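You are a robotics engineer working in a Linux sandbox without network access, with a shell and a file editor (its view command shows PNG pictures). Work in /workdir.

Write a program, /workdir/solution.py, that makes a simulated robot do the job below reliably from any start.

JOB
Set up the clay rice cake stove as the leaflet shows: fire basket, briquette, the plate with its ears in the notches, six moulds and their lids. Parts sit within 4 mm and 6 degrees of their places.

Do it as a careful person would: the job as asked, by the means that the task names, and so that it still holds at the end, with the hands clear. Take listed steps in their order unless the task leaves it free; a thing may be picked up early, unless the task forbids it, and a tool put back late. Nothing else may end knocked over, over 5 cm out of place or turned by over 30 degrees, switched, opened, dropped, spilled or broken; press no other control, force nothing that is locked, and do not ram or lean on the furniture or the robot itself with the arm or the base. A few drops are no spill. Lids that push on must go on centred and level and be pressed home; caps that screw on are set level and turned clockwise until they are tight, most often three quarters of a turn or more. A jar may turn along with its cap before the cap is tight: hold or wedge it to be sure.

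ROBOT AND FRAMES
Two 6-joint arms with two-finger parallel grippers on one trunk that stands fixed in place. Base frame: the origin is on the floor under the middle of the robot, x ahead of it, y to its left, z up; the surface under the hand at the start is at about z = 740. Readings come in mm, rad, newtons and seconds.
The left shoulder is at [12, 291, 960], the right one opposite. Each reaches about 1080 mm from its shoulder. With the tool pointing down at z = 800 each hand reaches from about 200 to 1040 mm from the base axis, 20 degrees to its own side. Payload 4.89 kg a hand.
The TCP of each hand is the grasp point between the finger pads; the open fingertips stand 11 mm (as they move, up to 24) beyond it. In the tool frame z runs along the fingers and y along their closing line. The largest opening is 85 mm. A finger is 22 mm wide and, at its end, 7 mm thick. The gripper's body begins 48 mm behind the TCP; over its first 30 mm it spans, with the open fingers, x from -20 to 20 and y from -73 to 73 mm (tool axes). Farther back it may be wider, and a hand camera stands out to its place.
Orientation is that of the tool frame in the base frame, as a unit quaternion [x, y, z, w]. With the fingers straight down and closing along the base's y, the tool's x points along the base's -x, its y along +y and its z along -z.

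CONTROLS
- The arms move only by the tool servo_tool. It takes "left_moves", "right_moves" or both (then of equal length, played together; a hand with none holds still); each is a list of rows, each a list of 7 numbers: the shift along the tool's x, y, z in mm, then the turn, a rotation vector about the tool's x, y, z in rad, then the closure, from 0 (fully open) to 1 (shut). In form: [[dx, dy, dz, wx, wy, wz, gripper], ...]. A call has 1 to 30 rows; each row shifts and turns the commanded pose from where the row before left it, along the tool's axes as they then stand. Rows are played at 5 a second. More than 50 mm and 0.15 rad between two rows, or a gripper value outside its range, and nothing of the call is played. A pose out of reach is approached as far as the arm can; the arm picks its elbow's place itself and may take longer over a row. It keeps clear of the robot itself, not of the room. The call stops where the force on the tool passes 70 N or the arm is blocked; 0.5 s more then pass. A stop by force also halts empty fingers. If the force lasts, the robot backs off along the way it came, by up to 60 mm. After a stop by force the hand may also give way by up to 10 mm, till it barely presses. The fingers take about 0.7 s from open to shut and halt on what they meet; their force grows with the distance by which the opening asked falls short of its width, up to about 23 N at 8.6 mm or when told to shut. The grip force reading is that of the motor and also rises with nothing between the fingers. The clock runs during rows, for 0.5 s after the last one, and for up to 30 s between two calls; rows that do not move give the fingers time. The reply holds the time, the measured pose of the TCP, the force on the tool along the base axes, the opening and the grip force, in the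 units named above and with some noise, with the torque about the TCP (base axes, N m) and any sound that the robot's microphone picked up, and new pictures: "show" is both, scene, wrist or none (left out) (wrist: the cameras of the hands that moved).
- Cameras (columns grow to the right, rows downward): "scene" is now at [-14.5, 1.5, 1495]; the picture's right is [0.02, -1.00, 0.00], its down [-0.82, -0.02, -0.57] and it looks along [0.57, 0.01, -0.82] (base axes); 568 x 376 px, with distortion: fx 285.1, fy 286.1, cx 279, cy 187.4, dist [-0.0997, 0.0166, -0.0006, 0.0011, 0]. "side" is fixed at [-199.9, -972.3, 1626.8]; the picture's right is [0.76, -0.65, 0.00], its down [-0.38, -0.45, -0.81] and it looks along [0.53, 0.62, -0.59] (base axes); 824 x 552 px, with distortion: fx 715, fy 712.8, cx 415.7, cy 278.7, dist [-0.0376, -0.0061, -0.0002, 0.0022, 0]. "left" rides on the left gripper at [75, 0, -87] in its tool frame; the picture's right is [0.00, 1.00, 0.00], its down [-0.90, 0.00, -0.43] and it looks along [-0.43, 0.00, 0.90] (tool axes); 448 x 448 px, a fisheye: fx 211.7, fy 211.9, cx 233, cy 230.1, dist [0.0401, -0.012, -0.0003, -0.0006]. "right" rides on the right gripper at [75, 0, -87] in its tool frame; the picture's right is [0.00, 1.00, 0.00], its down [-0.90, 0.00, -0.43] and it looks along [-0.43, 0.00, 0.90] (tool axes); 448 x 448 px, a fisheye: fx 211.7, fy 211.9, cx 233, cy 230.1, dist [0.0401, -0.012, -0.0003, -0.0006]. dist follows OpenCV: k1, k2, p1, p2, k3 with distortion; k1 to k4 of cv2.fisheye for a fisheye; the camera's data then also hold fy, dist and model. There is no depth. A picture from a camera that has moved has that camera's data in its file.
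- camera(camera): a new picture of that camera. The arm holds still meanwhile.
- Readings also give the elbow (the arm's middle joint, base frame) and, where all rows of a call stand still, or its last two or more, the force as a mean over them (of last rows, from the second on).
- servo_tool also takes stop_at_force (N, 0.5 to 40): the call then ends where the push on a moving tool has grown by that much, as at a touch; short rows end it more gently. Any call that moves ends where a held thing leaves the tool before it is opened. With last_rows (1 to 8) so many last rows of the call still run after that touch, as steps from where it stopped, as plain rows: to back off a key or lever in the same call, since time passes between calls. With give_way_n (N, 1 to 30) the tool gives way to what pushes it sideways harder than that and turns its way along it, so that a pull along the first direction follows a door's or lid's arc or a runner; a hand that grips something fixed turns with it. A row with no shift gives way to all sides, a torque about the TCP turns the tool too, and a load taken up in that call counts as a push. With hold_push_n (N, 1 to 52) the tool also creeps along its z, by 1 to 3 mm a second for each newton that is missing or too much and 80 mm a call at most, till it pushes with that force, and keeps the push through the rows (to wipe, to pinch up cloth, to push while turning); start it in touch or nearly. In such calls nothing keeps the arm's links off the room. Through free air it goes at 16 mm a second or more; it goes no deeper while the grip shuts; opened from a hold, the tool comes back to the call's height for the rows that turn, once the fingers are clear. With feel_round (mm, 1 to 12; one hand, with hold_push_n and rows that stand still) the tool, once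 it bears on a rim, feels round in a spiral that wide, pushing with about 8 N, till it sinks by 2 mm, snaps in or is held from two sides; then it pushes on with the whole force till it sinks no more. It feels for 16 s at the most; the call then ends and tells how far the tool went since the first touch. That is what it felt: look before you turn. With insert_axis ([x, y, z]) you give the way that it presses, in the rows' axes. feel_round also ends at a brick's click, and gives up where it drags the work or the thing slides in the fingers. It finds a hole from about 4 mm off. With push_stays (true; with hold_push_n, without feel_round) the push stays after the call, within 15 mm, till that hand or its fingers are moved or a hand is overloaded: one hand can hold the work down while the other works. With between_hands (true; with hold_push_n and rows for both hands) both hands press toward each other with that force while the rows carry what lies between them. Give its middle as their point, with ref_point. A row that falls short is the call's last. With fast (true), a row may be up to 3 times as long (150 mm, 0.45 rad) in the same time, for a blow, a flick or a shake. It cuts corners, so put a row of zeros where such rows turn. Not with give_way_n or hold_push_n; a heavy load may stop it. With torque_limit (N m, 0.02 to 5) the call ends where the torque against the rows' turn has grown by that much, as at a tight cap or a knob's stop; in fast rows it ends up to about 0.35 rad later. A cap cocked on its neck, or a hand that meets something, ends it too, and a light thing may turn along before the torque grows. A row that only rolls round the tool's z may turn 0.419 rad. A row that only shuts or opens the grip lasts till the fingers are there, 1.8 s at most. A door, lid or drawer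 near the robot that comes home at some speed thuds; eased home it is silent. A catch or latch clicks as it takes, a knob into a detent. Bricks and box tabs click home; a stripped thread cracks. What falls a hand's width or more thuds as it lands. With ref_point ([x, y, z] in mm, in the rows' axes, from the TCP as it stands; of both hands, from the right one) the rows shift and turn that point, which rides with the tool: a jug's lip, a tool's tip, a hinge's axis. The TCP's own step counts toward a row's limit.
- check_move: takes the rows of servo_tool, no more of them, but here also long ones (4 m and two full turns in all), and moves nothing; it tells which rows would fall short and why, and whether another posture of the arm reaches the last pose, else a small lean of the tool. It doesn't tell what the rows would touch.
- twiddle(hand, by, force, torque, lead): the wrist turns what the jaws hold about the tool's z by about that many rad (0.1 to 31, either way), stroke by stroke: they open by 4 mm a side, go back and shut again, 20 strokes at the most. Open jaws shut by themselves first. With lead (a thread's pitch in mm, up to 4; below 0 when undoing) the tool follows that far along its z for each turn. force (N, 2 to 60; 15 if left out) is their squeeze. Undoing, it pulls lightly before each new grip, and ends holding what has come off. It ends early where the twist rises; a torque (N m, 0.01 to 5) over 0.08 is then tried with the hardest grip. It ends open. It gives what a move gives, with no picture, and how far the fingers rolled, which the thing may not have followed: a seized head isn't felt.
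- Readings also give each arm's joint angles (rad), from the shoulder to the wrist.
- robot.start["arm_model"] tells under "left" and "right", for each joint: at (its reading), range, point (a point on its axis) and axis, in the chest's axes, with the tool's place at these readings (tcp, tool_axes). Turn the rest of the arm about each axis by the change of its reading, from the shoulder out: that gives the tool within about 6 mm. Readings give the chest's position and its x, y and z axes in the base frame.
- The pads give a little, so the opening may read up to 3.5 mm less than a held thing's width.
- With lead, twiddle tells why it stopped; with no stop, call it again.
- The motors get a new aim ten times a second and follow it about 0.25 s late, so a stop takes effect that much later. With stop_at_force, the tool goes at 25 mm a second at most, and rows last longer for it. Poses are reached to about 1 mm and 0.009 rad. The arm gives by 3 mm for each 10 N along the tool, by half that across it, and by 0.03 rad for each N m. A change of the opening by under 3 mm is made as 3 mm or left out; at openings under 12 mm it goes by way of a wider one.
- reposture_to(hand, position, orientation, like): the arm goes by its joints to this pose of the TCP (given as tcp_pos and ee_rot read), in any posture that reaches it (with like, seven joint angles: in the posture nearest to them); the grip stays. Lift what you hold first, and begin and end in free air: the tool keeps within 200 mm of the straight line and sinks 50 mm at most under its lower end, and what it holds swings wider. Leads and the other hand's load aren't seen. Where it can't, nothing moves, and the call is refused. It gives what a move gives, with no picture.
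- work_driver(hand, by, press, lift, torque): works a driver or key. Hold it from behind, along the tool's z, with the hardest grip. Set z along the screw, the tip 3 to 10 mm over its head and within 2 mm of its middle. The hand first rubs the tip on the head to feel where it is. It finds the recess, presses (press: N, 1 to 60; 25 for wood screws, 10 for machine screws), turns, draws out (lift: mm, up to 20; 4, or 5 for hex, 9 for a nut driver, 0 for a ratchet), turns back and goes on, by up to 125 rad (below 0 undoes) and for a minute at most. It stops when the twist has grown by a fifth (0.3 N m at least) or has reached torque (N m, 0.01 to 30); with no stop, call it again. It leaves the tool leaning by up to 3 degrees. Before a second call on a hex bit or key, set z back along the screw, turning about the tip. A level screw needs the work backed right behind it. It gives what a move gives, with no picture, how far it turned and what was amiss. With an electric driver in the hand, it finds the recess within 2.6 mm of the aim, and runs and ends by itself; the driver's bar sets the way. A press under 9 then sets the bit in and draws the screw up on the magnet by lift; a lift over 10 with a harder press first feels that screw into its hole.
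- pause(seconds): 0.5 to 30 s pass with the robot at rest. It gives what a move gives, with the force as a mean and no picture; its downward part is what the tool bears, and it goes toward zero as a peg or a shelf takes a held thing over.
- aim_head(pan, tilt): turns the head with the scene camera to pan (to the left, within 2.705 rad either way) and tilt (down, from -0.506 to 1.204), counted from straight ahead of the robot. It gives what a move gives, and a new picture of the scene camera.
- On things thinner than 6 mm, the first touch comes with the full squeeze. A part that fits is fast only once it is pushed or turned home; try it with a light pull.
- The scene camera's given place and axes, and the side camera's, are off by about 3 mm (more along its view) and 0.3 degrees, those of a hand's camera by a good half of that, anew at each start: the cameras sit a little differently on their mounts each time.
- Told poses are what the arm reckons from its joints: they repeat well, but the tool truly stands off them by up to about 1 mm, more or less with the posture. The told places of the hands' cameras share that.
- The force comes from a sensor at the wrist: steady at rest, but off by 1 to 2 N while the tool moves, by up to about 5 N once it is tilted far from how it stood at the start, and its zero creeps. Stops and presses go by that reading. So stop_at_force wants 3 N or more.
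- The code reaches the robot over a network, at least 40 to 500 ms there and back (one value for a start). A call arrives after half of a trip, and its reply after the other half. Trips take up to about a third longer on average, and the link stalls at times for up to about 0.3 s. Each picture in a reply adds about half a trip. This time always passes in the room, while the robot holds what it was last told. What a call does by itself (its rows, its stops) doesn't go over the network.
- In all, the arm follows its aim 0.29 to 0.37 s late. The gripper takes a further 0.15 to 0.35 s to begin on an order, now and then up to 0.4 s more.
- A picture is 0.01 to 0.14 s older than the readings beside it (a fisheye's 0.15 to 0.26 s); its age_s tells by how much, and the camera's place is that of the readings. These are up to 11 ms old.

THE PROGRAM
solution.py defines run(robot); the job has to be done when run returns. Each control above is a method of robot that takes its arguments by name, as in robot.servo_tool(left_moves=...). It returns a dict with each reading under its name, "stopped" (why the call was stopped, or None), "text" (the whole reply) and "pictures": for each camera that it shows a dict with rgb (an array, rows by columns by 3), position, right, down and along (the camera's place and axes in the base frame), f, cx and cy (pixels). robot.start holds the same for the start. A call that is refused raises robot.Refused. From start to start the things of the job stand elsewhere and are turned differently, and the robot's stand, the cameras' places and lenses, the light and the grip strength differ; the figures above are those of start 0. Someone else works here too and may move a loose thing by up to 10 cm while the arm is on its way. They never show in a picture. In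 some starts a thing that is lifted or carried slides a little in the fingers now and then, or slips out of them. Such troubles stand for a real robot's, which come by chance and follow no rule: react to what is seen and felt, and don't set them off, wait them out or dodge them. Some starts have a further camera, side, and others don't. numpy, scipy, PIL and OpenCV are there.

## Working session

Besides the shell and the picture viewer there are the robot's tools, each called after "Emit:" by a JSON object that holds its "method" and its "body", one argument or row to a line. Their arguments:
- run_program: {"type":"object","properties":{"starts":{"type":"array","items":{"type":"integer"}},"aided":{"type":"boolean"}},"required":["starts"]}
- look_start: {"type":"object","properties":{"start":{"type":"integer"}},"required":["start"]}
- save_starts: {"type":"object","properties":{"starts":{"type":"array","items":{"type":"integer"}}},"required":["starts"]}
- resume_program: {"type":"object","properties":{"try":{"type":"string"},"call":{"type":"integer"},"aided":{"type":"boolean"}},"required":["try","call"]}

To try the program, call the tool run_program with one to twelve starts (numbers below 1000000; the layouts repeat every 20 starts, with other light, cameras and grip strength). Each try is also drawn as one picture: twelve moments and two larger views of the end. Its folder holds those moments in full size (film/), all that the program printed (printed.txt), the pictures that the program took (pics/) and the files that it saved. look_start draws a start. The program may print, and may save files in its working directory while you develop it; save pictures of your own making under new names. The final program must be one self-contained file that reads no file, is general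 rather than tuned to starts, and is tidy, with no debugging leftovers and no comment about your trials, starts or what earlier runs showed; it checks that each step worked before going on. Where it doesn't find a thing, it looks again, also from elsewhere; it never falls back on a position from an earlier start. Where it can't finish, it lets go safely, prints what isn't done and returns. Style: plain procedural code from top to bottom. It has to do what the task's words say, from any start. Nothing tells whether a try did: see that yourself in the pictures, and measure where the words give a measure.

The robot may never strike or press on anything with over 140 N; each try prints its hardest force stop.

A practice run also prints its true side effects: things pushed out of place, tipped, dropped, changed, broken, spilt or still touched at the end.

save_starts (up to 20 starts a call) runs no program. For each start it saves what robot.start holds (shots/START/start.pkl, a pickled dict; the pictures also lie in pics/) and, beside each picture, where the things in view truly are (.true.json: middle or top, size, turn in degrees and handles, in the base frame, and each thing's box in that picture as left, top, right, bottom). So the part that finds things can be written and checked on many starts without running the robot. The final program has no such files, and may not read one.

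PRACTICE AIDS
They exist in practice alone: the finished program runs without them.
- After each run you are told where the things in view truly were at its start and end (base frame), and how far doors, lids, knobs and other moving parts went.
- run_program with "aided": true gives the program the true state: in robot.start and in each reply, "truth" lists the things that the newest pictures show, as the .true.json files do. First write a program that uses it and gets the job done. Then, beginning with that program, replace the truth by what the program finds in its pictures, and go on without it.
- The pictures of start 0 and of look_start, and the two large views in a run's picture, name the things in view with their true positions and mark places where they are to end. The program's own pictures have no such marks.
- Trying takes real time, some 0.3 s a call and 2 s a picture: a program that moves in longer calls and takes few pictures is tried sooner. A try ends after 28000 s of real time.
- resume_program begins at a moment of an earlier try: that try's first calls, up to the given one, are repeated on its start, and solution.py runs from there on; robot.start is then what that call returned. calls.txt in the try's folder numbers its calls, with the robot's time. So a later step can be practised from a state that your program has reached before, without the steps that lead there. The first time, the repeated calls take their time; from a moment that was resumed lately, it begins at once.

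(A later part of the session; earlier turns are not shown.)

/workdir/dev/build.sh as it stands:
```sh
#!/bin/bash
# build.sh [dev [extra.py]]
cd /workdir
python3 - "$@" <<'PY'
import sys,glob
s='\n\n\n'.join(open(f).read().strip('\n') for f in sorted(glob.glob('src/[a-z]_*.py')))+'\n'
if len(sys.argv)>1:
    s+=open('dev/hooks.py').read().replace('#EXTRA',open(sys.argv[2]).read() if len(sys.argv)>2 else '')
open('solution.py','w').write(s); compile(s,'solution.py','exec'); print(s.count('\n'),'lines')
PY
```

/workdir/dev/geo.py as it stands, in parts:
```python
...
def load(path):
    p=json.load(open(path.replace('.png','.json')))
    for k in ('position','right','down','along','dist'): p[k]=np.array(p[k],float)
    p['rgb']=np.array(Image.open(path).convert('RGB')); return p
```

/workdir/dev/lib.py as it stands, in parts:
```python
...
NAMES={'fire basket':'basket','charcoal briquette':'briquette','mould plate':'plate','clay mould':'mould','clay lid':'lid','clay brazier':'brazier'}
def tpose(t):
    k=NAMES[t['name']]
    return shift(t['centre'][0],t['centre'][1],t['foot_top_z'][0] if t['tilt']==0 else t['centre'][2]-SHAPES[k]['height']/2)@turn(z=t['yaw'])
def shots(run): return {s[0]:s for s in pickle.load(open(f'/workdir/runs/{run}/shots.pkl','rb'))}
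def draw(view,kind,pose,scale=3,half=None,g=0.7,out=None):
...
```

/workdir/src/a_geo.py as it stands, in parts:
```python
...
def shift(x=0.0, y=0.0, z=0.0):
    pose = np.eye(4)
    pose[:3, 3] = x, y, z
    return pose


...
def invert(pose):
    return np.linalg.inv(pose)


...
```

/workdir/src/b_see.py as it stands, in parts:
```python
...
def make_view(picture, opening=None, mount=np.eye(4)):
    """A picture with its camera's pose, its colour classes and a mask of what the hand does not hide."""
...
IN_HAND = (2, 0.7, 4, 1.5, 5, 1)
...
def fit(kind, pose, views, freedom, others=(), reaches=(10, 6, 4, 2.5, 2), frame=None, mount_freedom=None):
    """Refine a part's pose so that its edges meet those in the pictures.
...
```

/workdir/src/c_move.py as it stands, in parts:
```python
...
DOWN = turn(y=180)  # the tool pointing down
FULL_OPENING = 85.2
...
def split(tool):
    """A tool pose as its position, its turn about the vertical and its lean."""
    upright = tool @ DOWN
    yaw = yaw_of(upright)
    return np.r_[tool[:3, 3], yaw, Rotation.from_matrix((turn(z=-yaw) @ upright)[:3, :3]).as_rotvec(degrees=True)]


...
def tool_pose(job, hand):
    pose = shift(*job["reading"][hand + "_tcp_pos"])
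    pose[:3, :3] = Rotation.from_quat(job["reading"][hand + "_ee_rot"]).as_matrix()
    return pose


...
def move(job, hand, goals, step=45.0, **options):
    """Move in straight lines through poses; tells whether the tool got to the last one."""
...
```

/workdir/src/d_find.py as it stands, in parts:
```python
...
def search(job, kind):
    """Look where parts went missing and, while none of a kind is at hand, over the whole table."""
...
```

Emit:
{"method": "run_program", "body": {
  "starts": [0,6,13,17],
  "aided": true
}}

```text
start 0: the program ran to its end; ended at 479 s after 242 calls; force stops 0; side effects: none; picture: runs/010_start0/film.png
truly, at the start (base frame, mm): fire basket middle [378.0, 242.0, 757.0], turned -103.0 degrees; charcoal briquette middle [383.0, 62.0, 762.0], turned 4.0 degrees; mould plate middle [577.0, 322.0, 765.0], turned -89.0 degrees; clay mould middle [673.0, -140.0, 755.0], turned -42.0 degrees; clay lid middle [463.0, -154.0, 757.0], turned -112.0 degrees; clay mould middle [650.0, -242.0, 755.0], turned -85.0 degrees; clay lid middle [592.0, -335.0, 757.0], turned 75.0 degrees; clay mould middle [698.0, -401.0, 755.0], turned 21.0 degrees; clay lid middle [518.0, -420.0, 757.0], turned 179.0 degrees; clay mould middle [569.0, -150.0, 755.0], turned -78.0 degrees; clay lid middle [347.0, -42.0, 757.0], turned 73.0 degrees; clay mould middle [573.0, -229.0, 755.0], turned -90.0 degrees; clay lid middle [412.0, -270.0, 757.0], turned 94.0 degrees; clay mould middle [433.0, -407.0, 755.0], turned 29.0 degrees; clay lid middle [362.0, -182.0, 757.0], turned 177.0 degrees; clay brazier middle [557.0, 40.0, 799.0], turned -90.0 degrees
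truly, at the end (base frame, mm): fire basket middle [558.0, 40.0, 801.0], turned -104.0 degrees; charcoal briquette middle [558.0, 40.0, 810.0], turned 5.0 degrees; mould plate middle [556.0, 40.0, 868.0], turned -90.0 degrees; clay mould middle [594.0, 103.0, 851.0], turned -13.0 degrees; clay lid middle [522.0, 103.0, 877.0], turned -112.0 degrees; clay mould middle [630.0, 40.0, 851.0], turned -117.0 degrees; clay lid middle [522.0, -22.0, 877.0], turned 60.0 degrees; clay mould middle [520.0, -22.0, 851.0], turned 95.0 degrees; clay lid middle [592.0, -24.0, 877.0], turned 179.0 degrees; clay mould middle [521.0, 102.0, 851.0], turned 148.0 degrees; clay lid middle [594.0, 102.0, 877.0], turned 72.0 degrees; clay mould middle [485.0, 40.0, 851.0], turned -75.0 degrees; clay lid middle [630.0, 39.0, 877.0], turned 94.0 degrees; clay mould middle [593.0, -24.0, 851.0], turned -2.0 degrees; clay lid middle [486.0, 41.0, 877.0], turned -169.0 degrees; bottom bearing middle [397.0, -630.0, 751.0], turned -90.0 degrees
The stove is set up.

start 6: the program ran to its end; ended at 497 s after 248 calls; force stops 0; side effects: none; picture: runs/010_start6/film.png
truly, at the start (base frame, mm): fire basket middle [384.0, 161.0, 757.0], turned -99.0 degrees; charcoal briquette middle [407.0, 290.0, 762.0], turned -102.0 degrees; mould plate middle [590.0, 350.0, 765.0], turned -82.0 degrees; clay mould middle [632.0, -292.0, 755.0], turned 151.0 degrees; clay lid middle [458.0, -135.0, 757.0], turned -92.0 degrees; clay mould middle [815.0, -382.0, 755.0], turned -6.0 degrees; clay lid middle [422.0, -228.0, 757.0], turned -84.0 degrees; clay mould middle [600.0, -399.0, 755.0], turned -180.0 degrees; clay lid middle [418.0, -371.0, 757.0], turned 50.0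 degrees; clay mould middle [577.0, -145.0, 755.0], turned -85.0 degrees; clay lid middle [362.0, -38.0, 757.0], turned -39.0 degrees; clay mould middle [538.0, -280.0, 755.0], turned 86.0 degrees; clay lid middle [380.0, -141.0, 757.0], turned -76.0 degrees; clay mould middle [683.0, -186.0, 755.0], turned 152.0 degrees; clay lid middle [343.0, -278.0, 757.0], turned 3.0 degrees; clay brazier middle [557.0, 40.0, 799.0], turned -90.0 degrees
truly, at the end (base frame, mm): fire basket middle [557.0, 40.0, 801.0], turned -129.0 degrees; charcoal briquette middle [557.0, 40.0, 810.0], turned -42.0 degrees; mould plate middle [557.0, 40.0, 868.0], turned -90.0 degrees; clay mould middle [486.0, 40.0, 851.0], turned -178.0 degrees; clay lid middle [593.0, 103.0, 877.0], turned -137.0 degrees; clay mould middle [522.0, -21.0, 851.0], turned 69.0 degrees; clay lid middle [485.0, 41.0, 877.0], turned -83.0 degrees; clay mould middle [595.0, -22.0, 851.0], turned 158.0 degrees; clay lid middle [523.0, -22.0, 877.0], turned 50.0 degrees; clay mould middle [593.0, 103.0, 851.0], turned -115.0 degrees; clay lid middle [523.0, 102.0, 877.0], turned -39.0 degrees; clay mould middle [631.0, 42.0, 851.0], turned 73.0 degrees; clay lid middle [631.0, 41.0, 877.0], turned -76.0 degrees; clay mould middle [522.0, 102.0, 851.0], turned 123.0 degrees; clay lid middle [595.0, -21.0, 877.0], turned 4.0 degrees; bottom bearing middle [397.0, -630.0, 751.0], turned -90.0 degrees
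The stove is set up.

start 13: the program ran to its end; ended at 526 s after 264 calls; force stops 0; side effects: none; picture: runs/010_start13/film.png
truly, at the start (base frame, mm): fire basket middle [271.0, 262.0, 757.0], turned -74.0 degrees; charcoal briquette middle [274.0, 106.0, 762.0], turned -117.0 degrees; mould plate middle [478.0, 383.0, 765.0], turned -94.0 degrees; clay mould middle [549.0, -147.0, 755.0], turned -84.0 degrees; clay lid middle [309.0, -368.0, 757.0], turned 89.0 degrees; clay mould middle [399.0, -427.0, 755.0], turned 151.0 degrees; clay lid middle [687.0, -195.0, 757.0], turned 124.0 degrees; clay mould middle [701.0, -320.0, 755.0], turned -146.0 degrees; clay lid middle [514.0, -382.0, 757.0], turned -23.0 degrees; clay mould middle [435.0, -134.0, 755.0], turned -80.0 degrees; clay lid middle [232.0, -284.0, 757.0], turned -78.0 degrees; clay mould middle [528.0, -257.0, 755.0], turned -113.0 degrees; clay lid middle [259.0, -74.0, 757.0], turned 175.0 degrees; clay mould middle [399.0, -317.0, 755.0], turned -24.0 degrees; clay lid middle [278.0, -177.0, 757.0], turned 14.0 degrees; leaflet middle [738.0, 84.0, 873.0], turned -86.0 degrees
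truly, at the end (base frame, mm): fire basket middle [458.0, 39.0, 801.0], turned -29.0 degrees; charcoal briquette middle [457.0, 40.0, 810.0], turned -71.0 degrees; mould plate middle [456.0, 40.0, 868.0], turned -90.0 degrees; clay mould middle [421.0, 102.0, 851.0], turned -114.0 degrees; clay lid middle [420.0, -22.0, 877.0], turned 105.0 degrees; clay mould middle [494.0, -23.0, 851.0], turned 122.0 degrees; clay lid middle [386.0, 41.0, 877.0], turned 62.0 degrees; clay mould middle [420.0, -21.0, 851.0], turned -71.0 degrees; clay lid middle [493.0, -22.0, 877.0], turned -23.0 degrees; clay mould middle [492.0, 103.0, 851.0], turned -96.0 degrees; clay lid middle [529.0, 42.0, 877.0], turned -66.0 degrees; clay mould middle [530.0, 41.0, 851.0], turned -143.0 degrees; clay lid middle [492.0, 103.0, 877.0], turned 175.0 degrees; clay mould middle [385.0, 40.0, 851.0], turned -8.0 degrees; clay lid middle [422.0, 102.0, 877.0], turned 13.0 degrees; plain roller middle [509.0, -700.0, 770.0], turned 180.0 degrees
The stove is set up.

start 17: the program ran to its end; ended at 549 s after 279 calls; force stops 0; side effects: none; picture: runs/010_start17/film.png
truly, at the start (base frame, mm): fire basket middle [375.0, 201.0, 757.0], turned -79.0 degrees; charcoal briquette middle [351.0, -36.0, 762.0], turned 1.0 degrees; mould plate middle [593.0, 358.0, 765.0], turned -92.0 degrees; clay mould middle [675.0, -166.0, 755.0], turned 91.0 degrees; clay lid middle [436.0, -341.0, 757.0], turned -86.0 degrees; clay mould middle [834.0, -335.0, 755.0], turned 122.0 degrees; clay lid middle [431.0, -220.0, 757.0], turned -83.0 degrees; clay mould middle [696.0, -302.0, 755.0], turned -84.0 degrees; clay lid middle [551.0, -414.0, 757.0], turned 41.0 degrees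; clay mould middle [370.0, 67.0, 755.0], turned -154.0 degrees; clay lid middle [585.0, -203.0, 757.0], turned -90.0 degrees; clay mould middle [456.0, -133.0, 755.0], turned -99.0 degrees; clay lid middle [353.0, -136.0, 757.0], turned 81.0 degrees; clay mould middle [454.0, -436.0, 755.0], turned 108.0 degrees; clay lid middle [350.0, -343.0, 757.0], turned 140.0 degrees; clay brazier middle [557.0, 40.0, 799.0], turned -90.0 degrees
truly, at the end (base frame, mm): fire basket middle [557.0, 40.0, 801.0], turned -81.0 degrees; charcoal briquette middle [556.0, 39.0, 810.0], turned 1.0 degrees; mould plate middle [558.0, 40.0, 868.0], turned -90.0 degrees; clay mould middle [630.0, 40.0, 851.0], turned 60.0 degrees; clay lid middle [487.0, 40.0, 877.0], turned -85.0 degrees; clay mould middle [596.0, -22.0, 851.0], turned 48.0 degrees; clay lid middle [631.0, 39.0, 877.0], turned -97.0 degrees; clay mould middle [487.0, 40.0, 851.0], turned -55.0 degrees; clay lid middle [523.0, -23.0, 877.0], turned 41.0 degrees; clay mould middle [521.0, 102.0, 851.0], turned 161.0 degrees; clay lid middle [595.0, 103.0, 877.0], turned -90.0 degrees; clay mould middle [594.0, 103.0, 851.0], turned -114.0 degrees; clay lid middle [522.0, 103.0, 877.0], turned 81.0 degrees; clay mould middle [522.0, -23.0, 851.0], turned 18.0 degrees; clay lid middle [595.0, -22.0, 877.0], turned 155.0 degrees; bottom bearing middle [397.0, -630.0, 751.0], turned -90.0 degrees
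The stove is set up.
```

```bash
cd /workdir; cat > dev/logsum.py <<'E'
import sys,re,glob,numpy as np,collections
np.set_printoptions(precision=2,suppress=True,linewidth=200)
G=collections.defaultdict(list); 
for d in sorted(sum([glob.glob('/workdir/runs/'+a+'*') for a in sys.argv[1:]],[])):
    try: L=open(d+'/log.txt').read().splitlines()
    except Exception: print(d,'no log'); continue
    print('==',d.split('/')[-1],len(L),L[-1][:7]); kind=None; prev=None
    for l in L:
        m=re.search(r"PLAN \('(\w+)'",l)
        if m: kind=m.group(1); prev=None
        m=re.search(r'gap (\S+)',l)
        if m: G[kind,'gap'].append(float(m.group(1)))
        m=re.search(r"load \(array\(\[(.*?)\]\), array\(\[(.*?)\]\).*sup ([\d.]+)",l)
        if m:
            G[kind,'load sup'].append(float(m.group(3))); p=np.array(eval(m.group(1)+','+m.group(2)))
            if prev is not None and (np.abs(p-prev)>[2,2,2,4,4]).any(): print('  slide',kind,l[:7],p-prev)
            prev=p
        m=re.search(r'stove True sup ([\d.]+)',l)
        if m: G[kind,'stove sup'].append(float(m.group(1)))
        m=re.search(r"seat \('(\w+)'.*\(array\(\[(.*?)\]\).*\[([\d.]+), ([\d.]+)\] target",l)
        if m: G[m.group(1),'seat sup'].append(float(m.group(3))); G[m.group(1),'seat off'].append(np.hypot(*eval(m.group(2))))
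        bad=('move' in l and 'False' in l and 'as much as was asked' not in l) or ('move' not in l and 'False' in l and 'PLAN' not in l) or re.search('INSPECT|lying|REFIND|LET GO|out of reach|hook error|survey|None cpu|False_|NOTE',l)
        if bad: print('  ',l[:230])
for k in sorted(G): print(k,len(G[k]),np.percentile(G[k],[0,5,50,95,100]))
E
python3 dev/logsum.py 010
```

```text
== 010_start0 245  478.7 
     46.4 survey Counter({'lid': 6, 'mould': 6, 'brazier': 1, 'briquette': 1, 'plate': 1, 'basket': 1}) err [-0.5  0.9 -0. ] tilt 0/0 yaw 0.0
  slide lid  361.2  [-0.9 -0.6  2.4  0.2  0.6]
== 010_start13 272  525.8 
     44.7 survey Counter({'mould': 6, 'lid': 6, 'brazier': 1, 'plate': 1, 'briquette': 1, 'basket': 1}) err [-0.5 -1.2  0.1] tilt 0/0 yaw 0.0
    112.4 take False [391.8 392.9 740. ] cpu 0.3
    407.6 LET GO
    407.6   load False
    418.4   lying lid [530.1  40.1 850. ] [530.1  41.6 861.1] q 0.83 err [0.4 4.6 1.1] tilt 13/0 cpu 6.5
    418.4   lying lid [510.1  40.1 800. ] [510.1  40.1 782.5] q 0.00 err [-19.9  -0.9 -77. ] tilt 0/0 cpu 4.2
    418.4   lying lid [525.1  30.1 900. ] [530.   41.4 861. ] q 0.91 err [-0.   3.8  1.1] tilt 11/0 cpu 7.0
    418.4 INSPECT [530.1  40.1 861.1] missing [] farther []
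  slide lid  485.4  [-0.7 -0.2  2.5 -0.1  0.2]
== 010_start17 286  548.6 
     46.0 survey Counter({'lid': 6, 'mould': 6, 'brazier': 1, 'briquette': 1, 'basket': 1, 'plate': 1}) err [ 0.1 -0.3 -0.1] tilt 0/0 yaw -0.1
     81.7 LET GO
     89.1   lying basket [373.4 261.2 760. ] [375.3 259.4 741.1] q 0.73 err [ 0.5 -0.9  1.1] tilt 1/0 cpu 2.4
     89.1   lying basket [293.4 191.2 760. ] [279.2 214.1 777.6] q 0.00 err [-81.2 -51.3  27.3] tilt 67/0 cpu 2.5
     89.1   lying basket [298.4 266.2 790. ] [312.4 247.3 774.4] q 0.00 err [-72.3  -1.3  25.5] tilt 62/0 cpu 2.2
     89.1 INSPECT [373.4 261.2 742.5] missing [] farther []
    119.4 LET GO
    126.8   lying basket [373.5 261.  750. ] [375.6 259.3 740.7] q 0.73 err [ 0.8 -1.   0.7] tilt 1/0 cpu 2.4
    126.8   lying basket [293.5 191.  760. ] [300.6 213.7 748.7] q 0.00 err [-71.8 -51.5   7.7] tilt 20/0 cpu 2.6
    126.8   lying basket [303.5 266.  790. ] [305.6 255.3 789.9] q 0.00 err [-68.9  12.2  34.6] tilt 84/0 cpu 2.6
    126.8 INSPECT [373.5 261.  743.3] missing [] farther []
== 010_start6 255  496.6 
     46.3 survey Counter({'lid': 6, 'mould': 6, 'brazier': 1, 'briquette': 1, 'plate': 1, 'basket': 1}) err [ 0.3 -0.8 -0.4] tilt 0/0 yaw -0.0
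    262.2 take False [ 600.9 -399.5  740. ] cpu 0.3
    269.5   lying mould [ 675.9 -469.5  750. ] [ 669.7 -464.7  739.3] q 0.54 err [ 0.1 -0.  -0.7] tilt 2/0 cpu 3.1
    269.5   lying mould [ 645.9 -434.5  770. ] [ 656.4 -422.   775.1] q 0.00 err [-25.9  39.   12.6] tilt 120/0 cpu 2.9
    269.5 INSPECT [ 600.9 -399.5  740. ] missing [] farther [array([ 750.9, -144.5,  770. ])]
  slide lid  428.9  [-0.8 -0.3  2.5  0.   0.2]
  slide lid  455.2  [-1.1 -0.1  2.8  0.5  0. ]
('basket', 'gap') 6 [0.   0.03 0.55 2.9  3.  ]
('basket', 'load sup') 12 [0.61 0.63 0.67 0.71 0.72]
('basket', 'seat off') 4 [0.28 0.34 0.69 0.96 1.  ]
('basket', 'seat sup') 4 [0.69 0.69 0.73 0.75 0.75]
('basket', 'stove sup') 4 [0.82 0.83 0.88 0.91 0.91]
('briquette', 'gap') 4 [-0.8  -0.79 -0.65 -0.18 -0.1 ]
('briquette', 'load sup') 8 [0.79 0.8  0.83 0.87 0.88]
('briquette', 'seat off') 4 [0.4  0.51 1.26 2.32 2.48]
('briquette', 'seat sup') 4 [0.8  0.8  0.84 0.91 0.92]
('briquette', 'stove sup') 4 [0.8  0.8  0.85 0.88 0.88]
('lid', 'gap') 26 [ -4.4   -3.55  -0.75   3.95 121.1 ]
('lid', 'load sup') 50 [0.57 0.7  0.88 0.97 0.99]
('lid', 'seat off') 48 [0.   0.36 1.09 1.96 2.5 ]
('lid', 'seat sup') 48 [0.63 0.8  0.93 0.99 1.  ]
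('lid', 'stove sup') 29 [0.73 0.76 0.83 0.88 0.88]
('mould', 'gap') 24 [0.9  0.92 1.45 2.28 2.5 ]
('mould', 'load sup') 48 [0.81 0.83 0.94 0.98 0.98]
('mould', 'seat off') 48 [0.14 0.22 0.83 1.88 2.12]
('mould', 'seat sup') 48 [0.83 0.85 0.9  0.97 0.97]
('mould', 'stove sup') 28 [0.76 0.79 0.84 0.89 0.9 ]
('plate', 'gap') 4 [-0.1  -0.1  -0.05  0.08  0.1 ]
('plate', 'load sup') 8 [0.86 0.86 0.88 0.89 0.89]
('plate', 'seat off') 4 [0.41 0.43 0.53 1.19 1.3 ]
('plate', 'seat sup') 4 [0.81 0.82 0.85 0.88 0.88]
('plate', 'stove sup') 4 [0.9  0.9  0.91 0.92 0.92]
```

View /workdir/runs/010_start13/film.png

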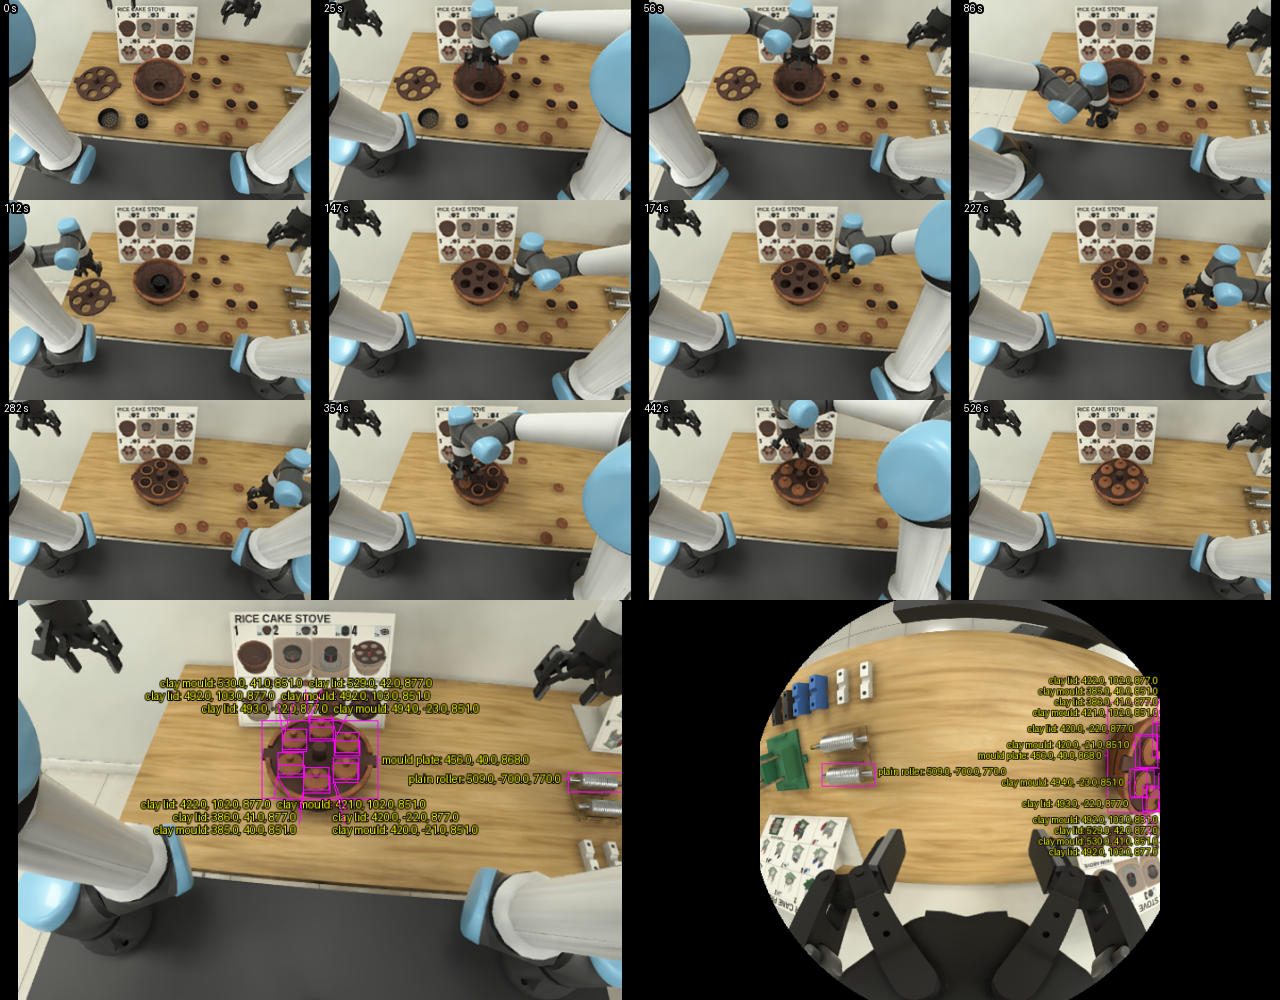

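```bash
cd /workdir && sed -n 13,50p runs/010_start17/log.txt | cut -c1-200; grep -n "load\|gap\|PLAN" runs/010_start13/log.txt | grep -A60 "PLAN ('lid'" | cut -c1-200 | head -40
```

```text
  43.8    move left True 11 [633.1  40.2 955.    0.    0.   -0.    0. ] top 955 miss [ 0.   0.3 -0.9 -0.2  0.1 -0.1 -0. ] F [-0.4, -0.1, -0.1] op 85.3 
  46.0    move left True 2 [583.1  40.2 900.    0.    0.   -0.    0. ] top 928 miss [ 0.5  0.2 -0.3 -0.2  0.1 -0.1 -0. ] F [-0.4, 0.1, 0.4] op 85.3 
  46.0 mount left [ 0.6  1.4 -1.4] [-1.3  1.3  0.3] err [ 0.1 -0.3 -0.1] tilt 0/0 yaw -0.1
  46.0 survey Counter({'lid': 6, 'mould': 6, 'brazier': 1, 'briquette': 1, 'basket': 1, 'plate': 1}) err [ 0.1 -0.3 -0.1] tilt 0/0 yaw -0.1
  46.0 PLAN ('basket', 0) left [375.6 201.3 740. ] tilt 0 (array([375.6, 250. , 781.4,   0. , -11. ,  -0. ,  -0. ]), 26, np.True_) cpu 1.2
  62.9    move left True 11 [375.6 258.6 825.5   0.  -11.   -0.   -0. ] top 921 miss [ 0.3  0.8 -0.5 -0.1 -0.   0.1 -0. ] F [-0.6, -0.1, -0.2] op 26.0 
  66.4    move left True 2 [374.5 248.  781.9   0.  -11.   -0.   -0. ] top 821 miss [ 0.4  0.2 -0.3 -0.1  0.1  0.1  0. ] F [-0.7, 0.0, 0.3] op 26.0 
  68.1    forget basket [374.8 200.1 740. ]
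  69.8    move left True 1 [374.5 248.  806.9   0.  -11.   -0.   -0. ] top 807 miss [ 0.2  1.  -0.2 -0.1  0.2  0.1  0. ] F [-0.9, -0.4, -3.2] op 5.7 
  69.8   load (array([  0.8, -38.2,  50.8]), array([  0.5, -13.5]), 'err [-1.4  0.2  1. ] tilt 3/3', 'sup 0.65')
  69.8 take True [374.8 200.1 740. ] cpu 0.6
  73.9    move left True 8 [374.9 309.9 805.3   0.  -13.6   0.5   0. ] top 852 miss [ 0.4  0.7 -0.2 -0.3  0.1 -0.2  0. ] F [-0.6, -0.1, -2.6] op 5.7 
  73.9   load (array([  2. , -37.6,  49.5]), array([  0.2, -14.3]), 'err [-2.1  0.3  2.8] tilt 1/1', 'sup 0.71')
  75.9    move left True 1 [375.9 309.5 798.6   0.  -14.4   0.2  -0. ] top 799 miss [ 0.9  0.8  0.2 -0.1  0.2  0.2  0. ] F [-0.9, 0.2, -2.5] op 5.7 
  78.3    move left False 10 [374.9 308.7 770.3   0.  -14.4   0.2   0. ] top 797 miss [ 0.9  1.1 10.9 -0.1  0.2  0.2  0. ] F [-0.9, 0.4, -2.3] op 5.7 stopped in row 8 (left hand): the force on the too
  78.3   gap 2.6
  81.7    move left True 1 [376.1 320.9 824.8  -0.1 -14.3   0.3   0. ] top 825 miss [-0.7 -1.2 -0.2  0.   0.  -0.2  0. ] F [-0.6, -0.1, -0.1] op 14.0 
  81.7 LET GO
  84.0    move left True 5 [480.9 317.5 890.    0.    0.   -0.    0. ] top 890 miss [ 0.2 -0.5  0.4 -0.1 -0.2 -0.2  0. ] F [-0.5, -0.1, -0.2] op 84.8 
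  86.3    move left True 3 [383.4 261.2 890.    0.    0.   -0.    0. ] top 890 miss [-0.2 -0.1  0.4 -0.1 -0.2 -0.2  0. ] F [0.1, 0.2, 0.0] op 84.8 
  89.1    move left True 5 [480.9 204.9 890.    0.    0.   -0.    0. ] top 914 miss [-0.6 -0.3  0.9 -0.1 -0.2 -0.2  0. ] F [-0.1, -0.1, 0.1] op 84.8 
  89.1   lying basket [373.4 261.2 760. ] [375.3 259.4 741.1] q 0.73 err [ 0.5 -0.9  1.1] tilt 1/0 cpu 2.4
  89.1   lying basket [293.4 191.2 760. ] [279.2 214.1 777.6] q 0.00 err [-81.2 -51.3  27.3] tilt 67/0 cpu 2.5
  89.1   lying basket [298.4 266.2 790. ] [312.4 247.3 774.4] q 0.00 err [-72.3  -1.3  25.5] tilt 62/0 cpu 2.2
  89.1 INSPECT [373.4 261.2 742.5] missing [] farther []
  89.1 PLAN ('basket', 0) left [375.3 259.4 740. ] tilt 0 (array([375.3, 308.1, 781.4,   0. , -11. ,  -0. ,  -0. ]), 26, np.True_) cpu 0.9
 101.2    move left True 8 [375.3 316.7 825.5   0.  -11.   -0.   -0. ] top 914 miss [-0.5 -0.7 -0.1 -0.1 -0.1 -0.1  0. ] F [-0.7, 0.3, -0.1] op 25.5 
 104.6    move left True 2 [375.3 308.7 781.5   0.  -11.   -0.   -0. ] top 821 miss [-0.2 -0.3  0.2 -0.1 -0.1 -0.1  0. ] F [-1.2, 0.1, 0.0] op 25.5 
 106.4    forget basket [374.7 259.3 740. ]
 108.1    move left True 1 [375.3 308.7 806.5   0.  -11.   -0.   -0. ] top 807 miss [ 0.2 -0.5  0.1 -0.1  0.1 -0.1  0. ] F [-0.5, -0.1, -2.8] op 5.7 
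 108.1   load (array([  1.6, -38.2,  50.5]), array([ -0.3, -13.5]), 'err [-1.1 -0.6  1.2] tilt 3/3', 'sup 0.67')
 108.1 take True [374.7 259.3 740. ] cpu 0.5
 111.8    move left True 6 [375.  310.5 805.2  -0.  -13.6  -0.3   0. ] top 851 miss [-0.3 -0.3  0.1 -0.1 -0.2 -0.4  0. ] F [-0.9, 0.3, -2.5] op 5.7 
 111.8   load (array([  2.2, -37.1,  49.2]), array([ -0.4, -14.2]), 'err [-2.1  1.3  2.3] tilt 1/1', 'sup 0.72')
 113.8    move left True 1 [375.6 309.6 798.6  -0.  -14.3  -0.4  -0. ] top 799 miss [ 0.  -0.2  0.6 -0.1 -0.3 -0.3  0. ] F [-0.9, -0.1, -2.6] op 5.7 
 116.1    move left False 10 [375.5 309.9 769.9  -0.  -14.3  -0.4  -0. ] top 797 miss [-0.2 -0.6 11.7 -0.1 -0.3 -0.3  0. ] F [-0.9, 0.2, -2.7] op 5.7 stopped in row 8 (left hand): the force on the too
 116.1   gap 3.0
 119.4    move left True 1 [374.8 320.6 825.1  -0.1 -14.6  -0.7   0. ] top 825 miss [-0.1 -0.  -0.   0.   0.   0.   0. ] F [-1.1, 0.1, -0.3] op 14.0 
155: 306.0 PLAN ('lid', 5) right [258.6 -72.9 740. ] tilt 0 (array([258.6, -72.9, 782.9,   0. ,   0. ,  -0. ,   0. ]), 40, np.True_) cpu 0.2
160: 317.6   load (array([-0. , -0.2, 43.6]), array([-0.2,  0.2]), 'err [ 1.5 -0.1 -0.5] tilt 0/0', 'sup 0.78')
163: 323.4   load (array([ 0.2, -0.4, 44.7]), array([0.1, 0.4]), 'err [ 0.7 -0.5 -1.6] tilt 1/0', 'sup 0.99')
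166: 327.4   gap -1.9
169: 330.9 PLAN ('lid', 0) right [ 278.1 -176.8  740. ] tilt 0 (array([ 278.1, -176.8,  782.9,    0. ,    0. ,   -0. ,    0. ]), 40, np.True_) cpu 0.2
174: 342.6   load (array([-0.2, -0.5, 44.4]), array([1.2, 0.4]), 'err [-0.4 -0.6 -0.9] tilt 1/0', 'sup 0.85')
177: 348.2   load (array([-0.8, -0.6, 43.8]), array([2.4, 0.5]), 'err [-0.  -0.4 -0.6] tilt 1/1', 'sup 0.96')
180: 352.1   gap 0.0
183: 355.4 PLAN ('lid', 1) right [ 687.8 -195.3  740. ] tilt 0 (array([ 687.8, -195.3,  782.9,   75. ,   -0. ,   -0. ,    0. ]), 40, np.True_) cpu 0.3
188: 368.5   load (array([ 0.5, -1. , 45. ]), array([0.8, 0.7]), 'err [ 0.3 -1.  -1.6] tilt 1/0', 'sup 0.84')
191: 375.6   load (array([-0.5, -1. , 44.4]), array([2. , 0.7]), 'err [ 0.1 -0.4 -1.1] tilt 1/1', 'sup 0.93')
194: 379.5   gap -0.9
197: 382.9 PLAN ('lid', 4) right [ 231.9 -284.9  740. ] tilt 0 (array([ 235.5, -282.8,  782.3,   30. ,    0. ,   15. ,   -0. ]), 40, np.True_) cpu 0.3
202: 394.7   load (array([-7.5, -0.7, 41. ]), array([15.3,  0.6]), 'err [ 0.  -0.5  1.6] tilt 1/0', 'sup 0.57')
206: 404.5   gap 121.1
209: 407.6   load False
217: 418.4 PLAN ('lid', 4) right [530.   41.4 861. ] tilt 11 (array([529.9,  49.8, 903. , -44.1,  -8. ,  -8. ,   0. ]), 40, np.True_) cpu 0.4
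222: 448.9   load (array([-2.4,  0.4, 41.6]), array([ 1.6, -0.4]), 'err [-0.5  0.6  1.8] tilt 10/4', 'sup 0.94')
225: 455.1   load (array([-2.6, -0.2, 42.2]), array([2. , 0.1]), 'err [-0.1 -0.8  1.2] tilt 1/9', 'sup 0.86')
228: 458.6   gap 4.4
230: 460.5   load (array([-3. , -0.8, 43.6]), array([1.3, 0.6]), 'err [-0.3 -0.3 -0.1] tilt 1/8', 'sup 0.93')
233: 464.1   gap 2.6
236: 467.4 PLAN ('lid', 3) right [ 510.7 -383.4  740. ] tilt 0 (array([ 510.7, -383.4,  782.9,    0. ,    0. ,   -0. ,    0. ]), 40, np.True_) cpu 0.2
241: 479.4   load (array([-0.8, -0.3, 44.8]), array([1.7, 0.1]), 'err [ 0.1 -0.5 -1. ] tilt 2/0', 'sup 0.73')
244: 485.4   load (array([-1.5, -0.5, 47.3]), array([1.6, 0.3]), 'err [ 0.9 -0.2 -4. ] tilt 0/2', 'sup 0.94')
247: 489.4   gap -2.9
250: 492.7 PLAN ('lid', 2) right [ 308.6 -369.1  740. ] tilt 0 (array([ 312.7, -369.1,  782.3,    0. ,    0. ,   15. ,    0. ]), 40, np.True_) cpu 0.3
255: 504.4   load (array([-7.7, -0.7, 45.6]), array([14.2,  0.6]), 'err [ 0.4 -0.9 -3.8] tilt 1/0', 'sup 0.82')
258: 510.3   load (array([-6.7, -0.5, 43.6]), array([12.8,  0.4]), 'err [ 1.3 -0.1 -1.3] tilt 1/1', 'sup 0.80')
261: 514.5   gap -0.1
```

```bash
cd /workdir/dev && cat >> lib.py <<'E'
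def newshots(run): return pickle.load(open(glob.glob(f'/workdir/runs/{run}*/shots.pkl')[0],'rb'))
def sview(s): return make_view(s[2],s[5],s[6] if s[6] is not None else np.eye(4))
def sparts(s): return [dict(p,views=[]) for p in s[7]]
def struth(s,kind,near):
    T=[t for t in s[3] if NAMES.get(t['name'])==kind]
    return min(T,key=lambda t:np.linalg.norm(np.array(t['centre'])-near))
E
cat > t24.py <<'E'
from lib import *
np.set_printoptions(precision=1,suppress=True,linewidth=200)
ims=[]
for run in ['010_start13','010_start6']:
  for s in newshots(run):
    if abs(s[5]-16.5)<2 and s[1]=='right' and s[4][2,3]>900:
        t=struth(s,'lid',s[4][:3,3]); v=sview(s); P=tpose(t)
        r=fit('lid',P,[v],IN_HAND,sparts(s))
        print(run,s[0],t['centre'],t['tilt'],(invert(s[4])@P)[:3,3],(r[0]-P)[:3,3],r[1])
        ims.append(draw(v,'lid',P,half=75,out=450))
cv2.imwrite('a.png',np.vstack([np.hstack(ims[i:i+4]) for i in (0,4,8)])[...,::-1])
E
python3 t24.py
```

```text
010_start13 323.4 [492.0, 103.0, 917.0] 0 [ 1.   0.2 42.6] [ 0.2 -0.3 -0.2] 0.955020182988734
010_start13 348.2 [421.0, 102.0, 919.0] 1 [-0.5 -0.2 43.2] [ 0.3 -0.4 -0.6] 0.9766488444853966
010_start13 375.6 [387.0, 42.0, 920.0] 1 [-0.1 -0.6 43.4] [ 0.2 -0.2 -0.7] 0.9453153023506492
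010_start13 401.2 [530.0, 40.0, 917.0] 1 [-7.5 -0.5 41.8] [ 0.1  0.2 -0.4] 0.9811384303000472
010_start13 448.9 [531.0, 42.0, 902.0] 4 [-0.3  1.9 43.3] [-0.6 -0.6 -0.1] 0.9474065999660705
010_start13 455.1 [530.0, 39.0, 916.0] 9 [-3.1  0.7 43.4] [ 0.2 -0.9  0.2] 0.897918462453909
010_start13 460.5 [530.0, 42.0, 916.0] 8 [-3.7 -0.5 43.4] [-0.2 -0.3 -0.3] 0.9345840833932536
010_start13 485.4 [494.0, -22.0, 919.0] 2 [-0.6 -0.3 43.4] [ 0.2 -0.3 -1. ] 0.9855905528495843
010_start13 510.3 [419.0, -22.0, 921.0] 1 [-5.5 -0.1 42.6] [ 0.6 -0.3 -1.3] 0.9407707653775171
010_start6 353.4 [593.0, 104.0, 919.0] 0 [ 1.8 -0.1 43.1] [ 0.3 -0.1  0.4] 0.942149904474157
010_start6 377.8 [522.0, 102.0, 918.0] 1 [ 0.6  0.3 43. ] [ 0.6 -0.3 -0.1] 0.9192419817576697
010_start6 403.9 [632.0, 41.0, 918.0] 1 [ 0.5 -0.1 43.1] [ 0.4 -0.  -0. ] 0.9481238188399954
010_start6 428.9 [485.0, 41.0, 918.0] 0 [ 1.3  0.6 43.3] [ 0.3 -0.6 -0.3] 0.8955369304227456
010_start6 455.2 [597.0, -22.0, 917.0] 1 [-0.3 -0.3 43.2] [-0.1 -0.  -0.5] 0.9038860232587637
010_start6 481.4 [522.0, -22.0, 918.0] 0 [ 1.2  0.  42.5] [ 0.3  0.  -0.4] 0.8983725865042205
```

View /workdir/dev/a.png

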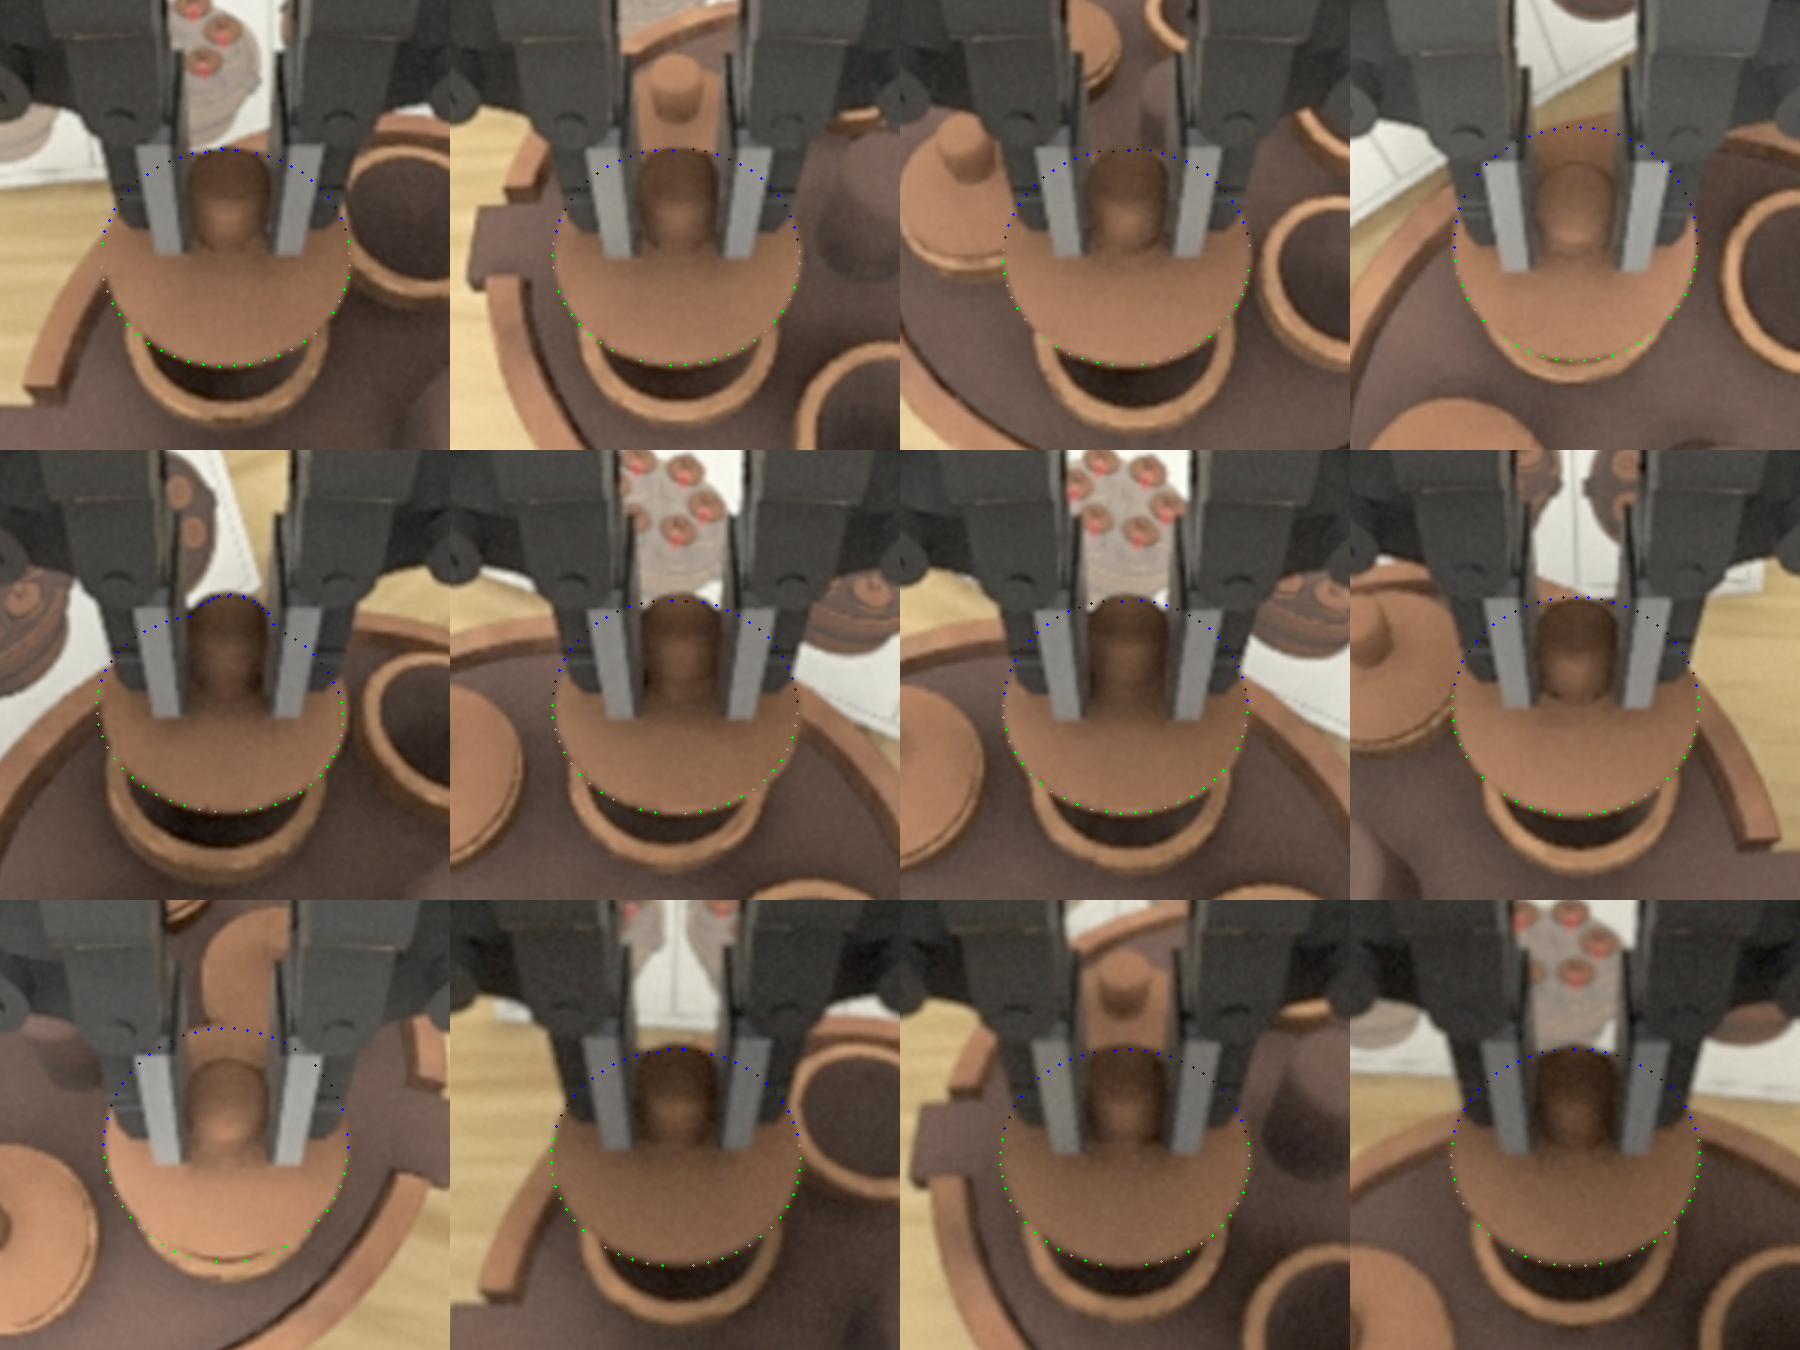

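```bash
cd /workdir && cat > dev/x_probe.py <<'E'
def run(robot):
    hands=("left","right")
    job={"robot":robot,"reading":robot.start,"opening":dict.fromkeys(hands,FULL_OPENING)}
    _J['job']=job
    job["aim"]={h:tool_pose(job,h) for h in hands}
    h='left'; job['opening'][h]=0
    move(job,h,[shift(557,40,930)@DOWN])
    for r in (32,44,50,58,68,80,92,100):
        move(job,h,[shift(557,40+r,max(job['aim'][h][2,3]+25,840))@DOWN]) if r>32 else move(job,h,[shift(557,40+r,840)@DOWN])
        move(job,h,[shift(557,40+r,z)@DOWN for z in np.arange(job['aim'][h][2,3]-2,790,-2.)],10.,stop_at_force=3)
        p=tool_pose(job,h)[:3,3]; print(r,'outer r %.1f'%(p[1]-40+7.3),'z %.1f'%(p[2]-23.6-740),job['reading'][h+'_contact_force'])
        move(job,h,[shift(z=12)@job['aim'][h]])
    move(job,h,[shift(z=100)@job['aim'][h]])
E
dev/build.sh dev dev/x_probe.py
```

```text
1483 lines
```

Emit:
{"method": "run_program", "body": {
  "starts": [0],
  "aided": true
}}

```text
start 0: the program ran to its end; ended at 61 s after 26 calls; force stops 0; side effects: none; picture: runs/011_start0/film.png
truly, at the start (base frame, mm): fire basket middle [378.0, 242.0, 757.0], turned -103.0 degrees; charcoal briquette middle [383.0, 62.0, 762.0], turned 4.0 degrees; mould plate middle [577.0, 322.0, 765.0], turned -89.0 degrees; clay mould middle [673.0, -140.0, 755.0], turned -42.0 degrees; clay lid middle [463.0, -154.0, 757.0], turned -112.0 degrees; clay mould middle [650.0, -242.0, 755.0], turned -85.0 degrees; clay lid middle [592.0, -335.0, 757.0], turned 75.0 degrees; clay mould middle [698.0, -401.0, 755.0], turned 21.0 degrees; clay lid middle [518.0, -420.0, 757.0], turned 179.0 degrees; clay mould middle [569.0, -150.0, 755.0], turned -78.0 degrees; clay lid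 middle [347.0, -42.0, 757.0], turned 73.0 degrees; clay mould middle [573.0, -229.0, 755.0], turned -90.0 degrees; clay lid middle [412.0, -270.0, 757.0], turned 94.0 degrees; clay mould middle [433.0, -407.0, 755.0], turned 29.0 degrees; clay lid middle [362.0, -182.0, 757.0], turned 177.0 degrees; clay brazier middle [557.0, 40.0, 799.0], turned -90.0 degrees
truly, at the end (base frame, mm): fire basket middle [378.0, 242.0, 757.0], turned -103.0 degrees; charcoal briquette middle [383.0, 62.0, 762.0], turned 4.0 degrees; mould plate middle [577.0, 322.0, 765.0], turned -89.0 degrees; clay mould middle [673.0, -140.0, 755.0], turned -42.0 degrees; clay lid middle [463.0, -154.0, 757.0], turned -112.0 degrees; clay mould middle [650.0, -242.0, 755.0], turned -85.0 degrees; clay lid middle [592.0, -335.0, 757.0], turned 75.0 degrees; clay mould middle [698.0, -401.0, 755.0], turned 21.0 degrees; clay lid middle [518.0, -420.0, 757.0], turned 179.0 degrees; clay mould middle [569.0, -150.0, 755.0], turned -78.0 degrees; clay lid middle [347.0, -42.0, 757.0], turned 73.0 degrees; clay mould middle [573.0, -229.0, 755.0], turned -90.0 degrees; clay lid middle [412.0, -270.0, 757.0], turned 94.0 degrees; clay mould middle [433.0, -407.0, 755.0], turned 29.0 degrees; clay lid middle [362.0, -182.0, 757.0], turned 177.0 degrees; clay brazier middle [557.0, 40.0, 799.0], turned -90.0 degrees
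32 outer r 39.1 z 43.9 [-0.4, 0.2, 1.0]
44 outer r 51.4 z 49.6 [-0.1, -0.7, 0.4]
50 outer r 56.6 z 53.9 [-0.1, -0.7, -0.1]
58 outer r 65.6 z 60.4 [-0.2, -0.5, 0.3]
68 outer r 74.7 z 68.2 [-0.3, -1.2, 0.7]
80 outer r 87.7 z 85.5 [0.1, -0.5, 0.3]
92 outer r 99.5 z 99.9 [-0.3, -1.6, 0.4]
100 outer r 107.3 z 103.0 [0.3, 0.2, 0.9]
```

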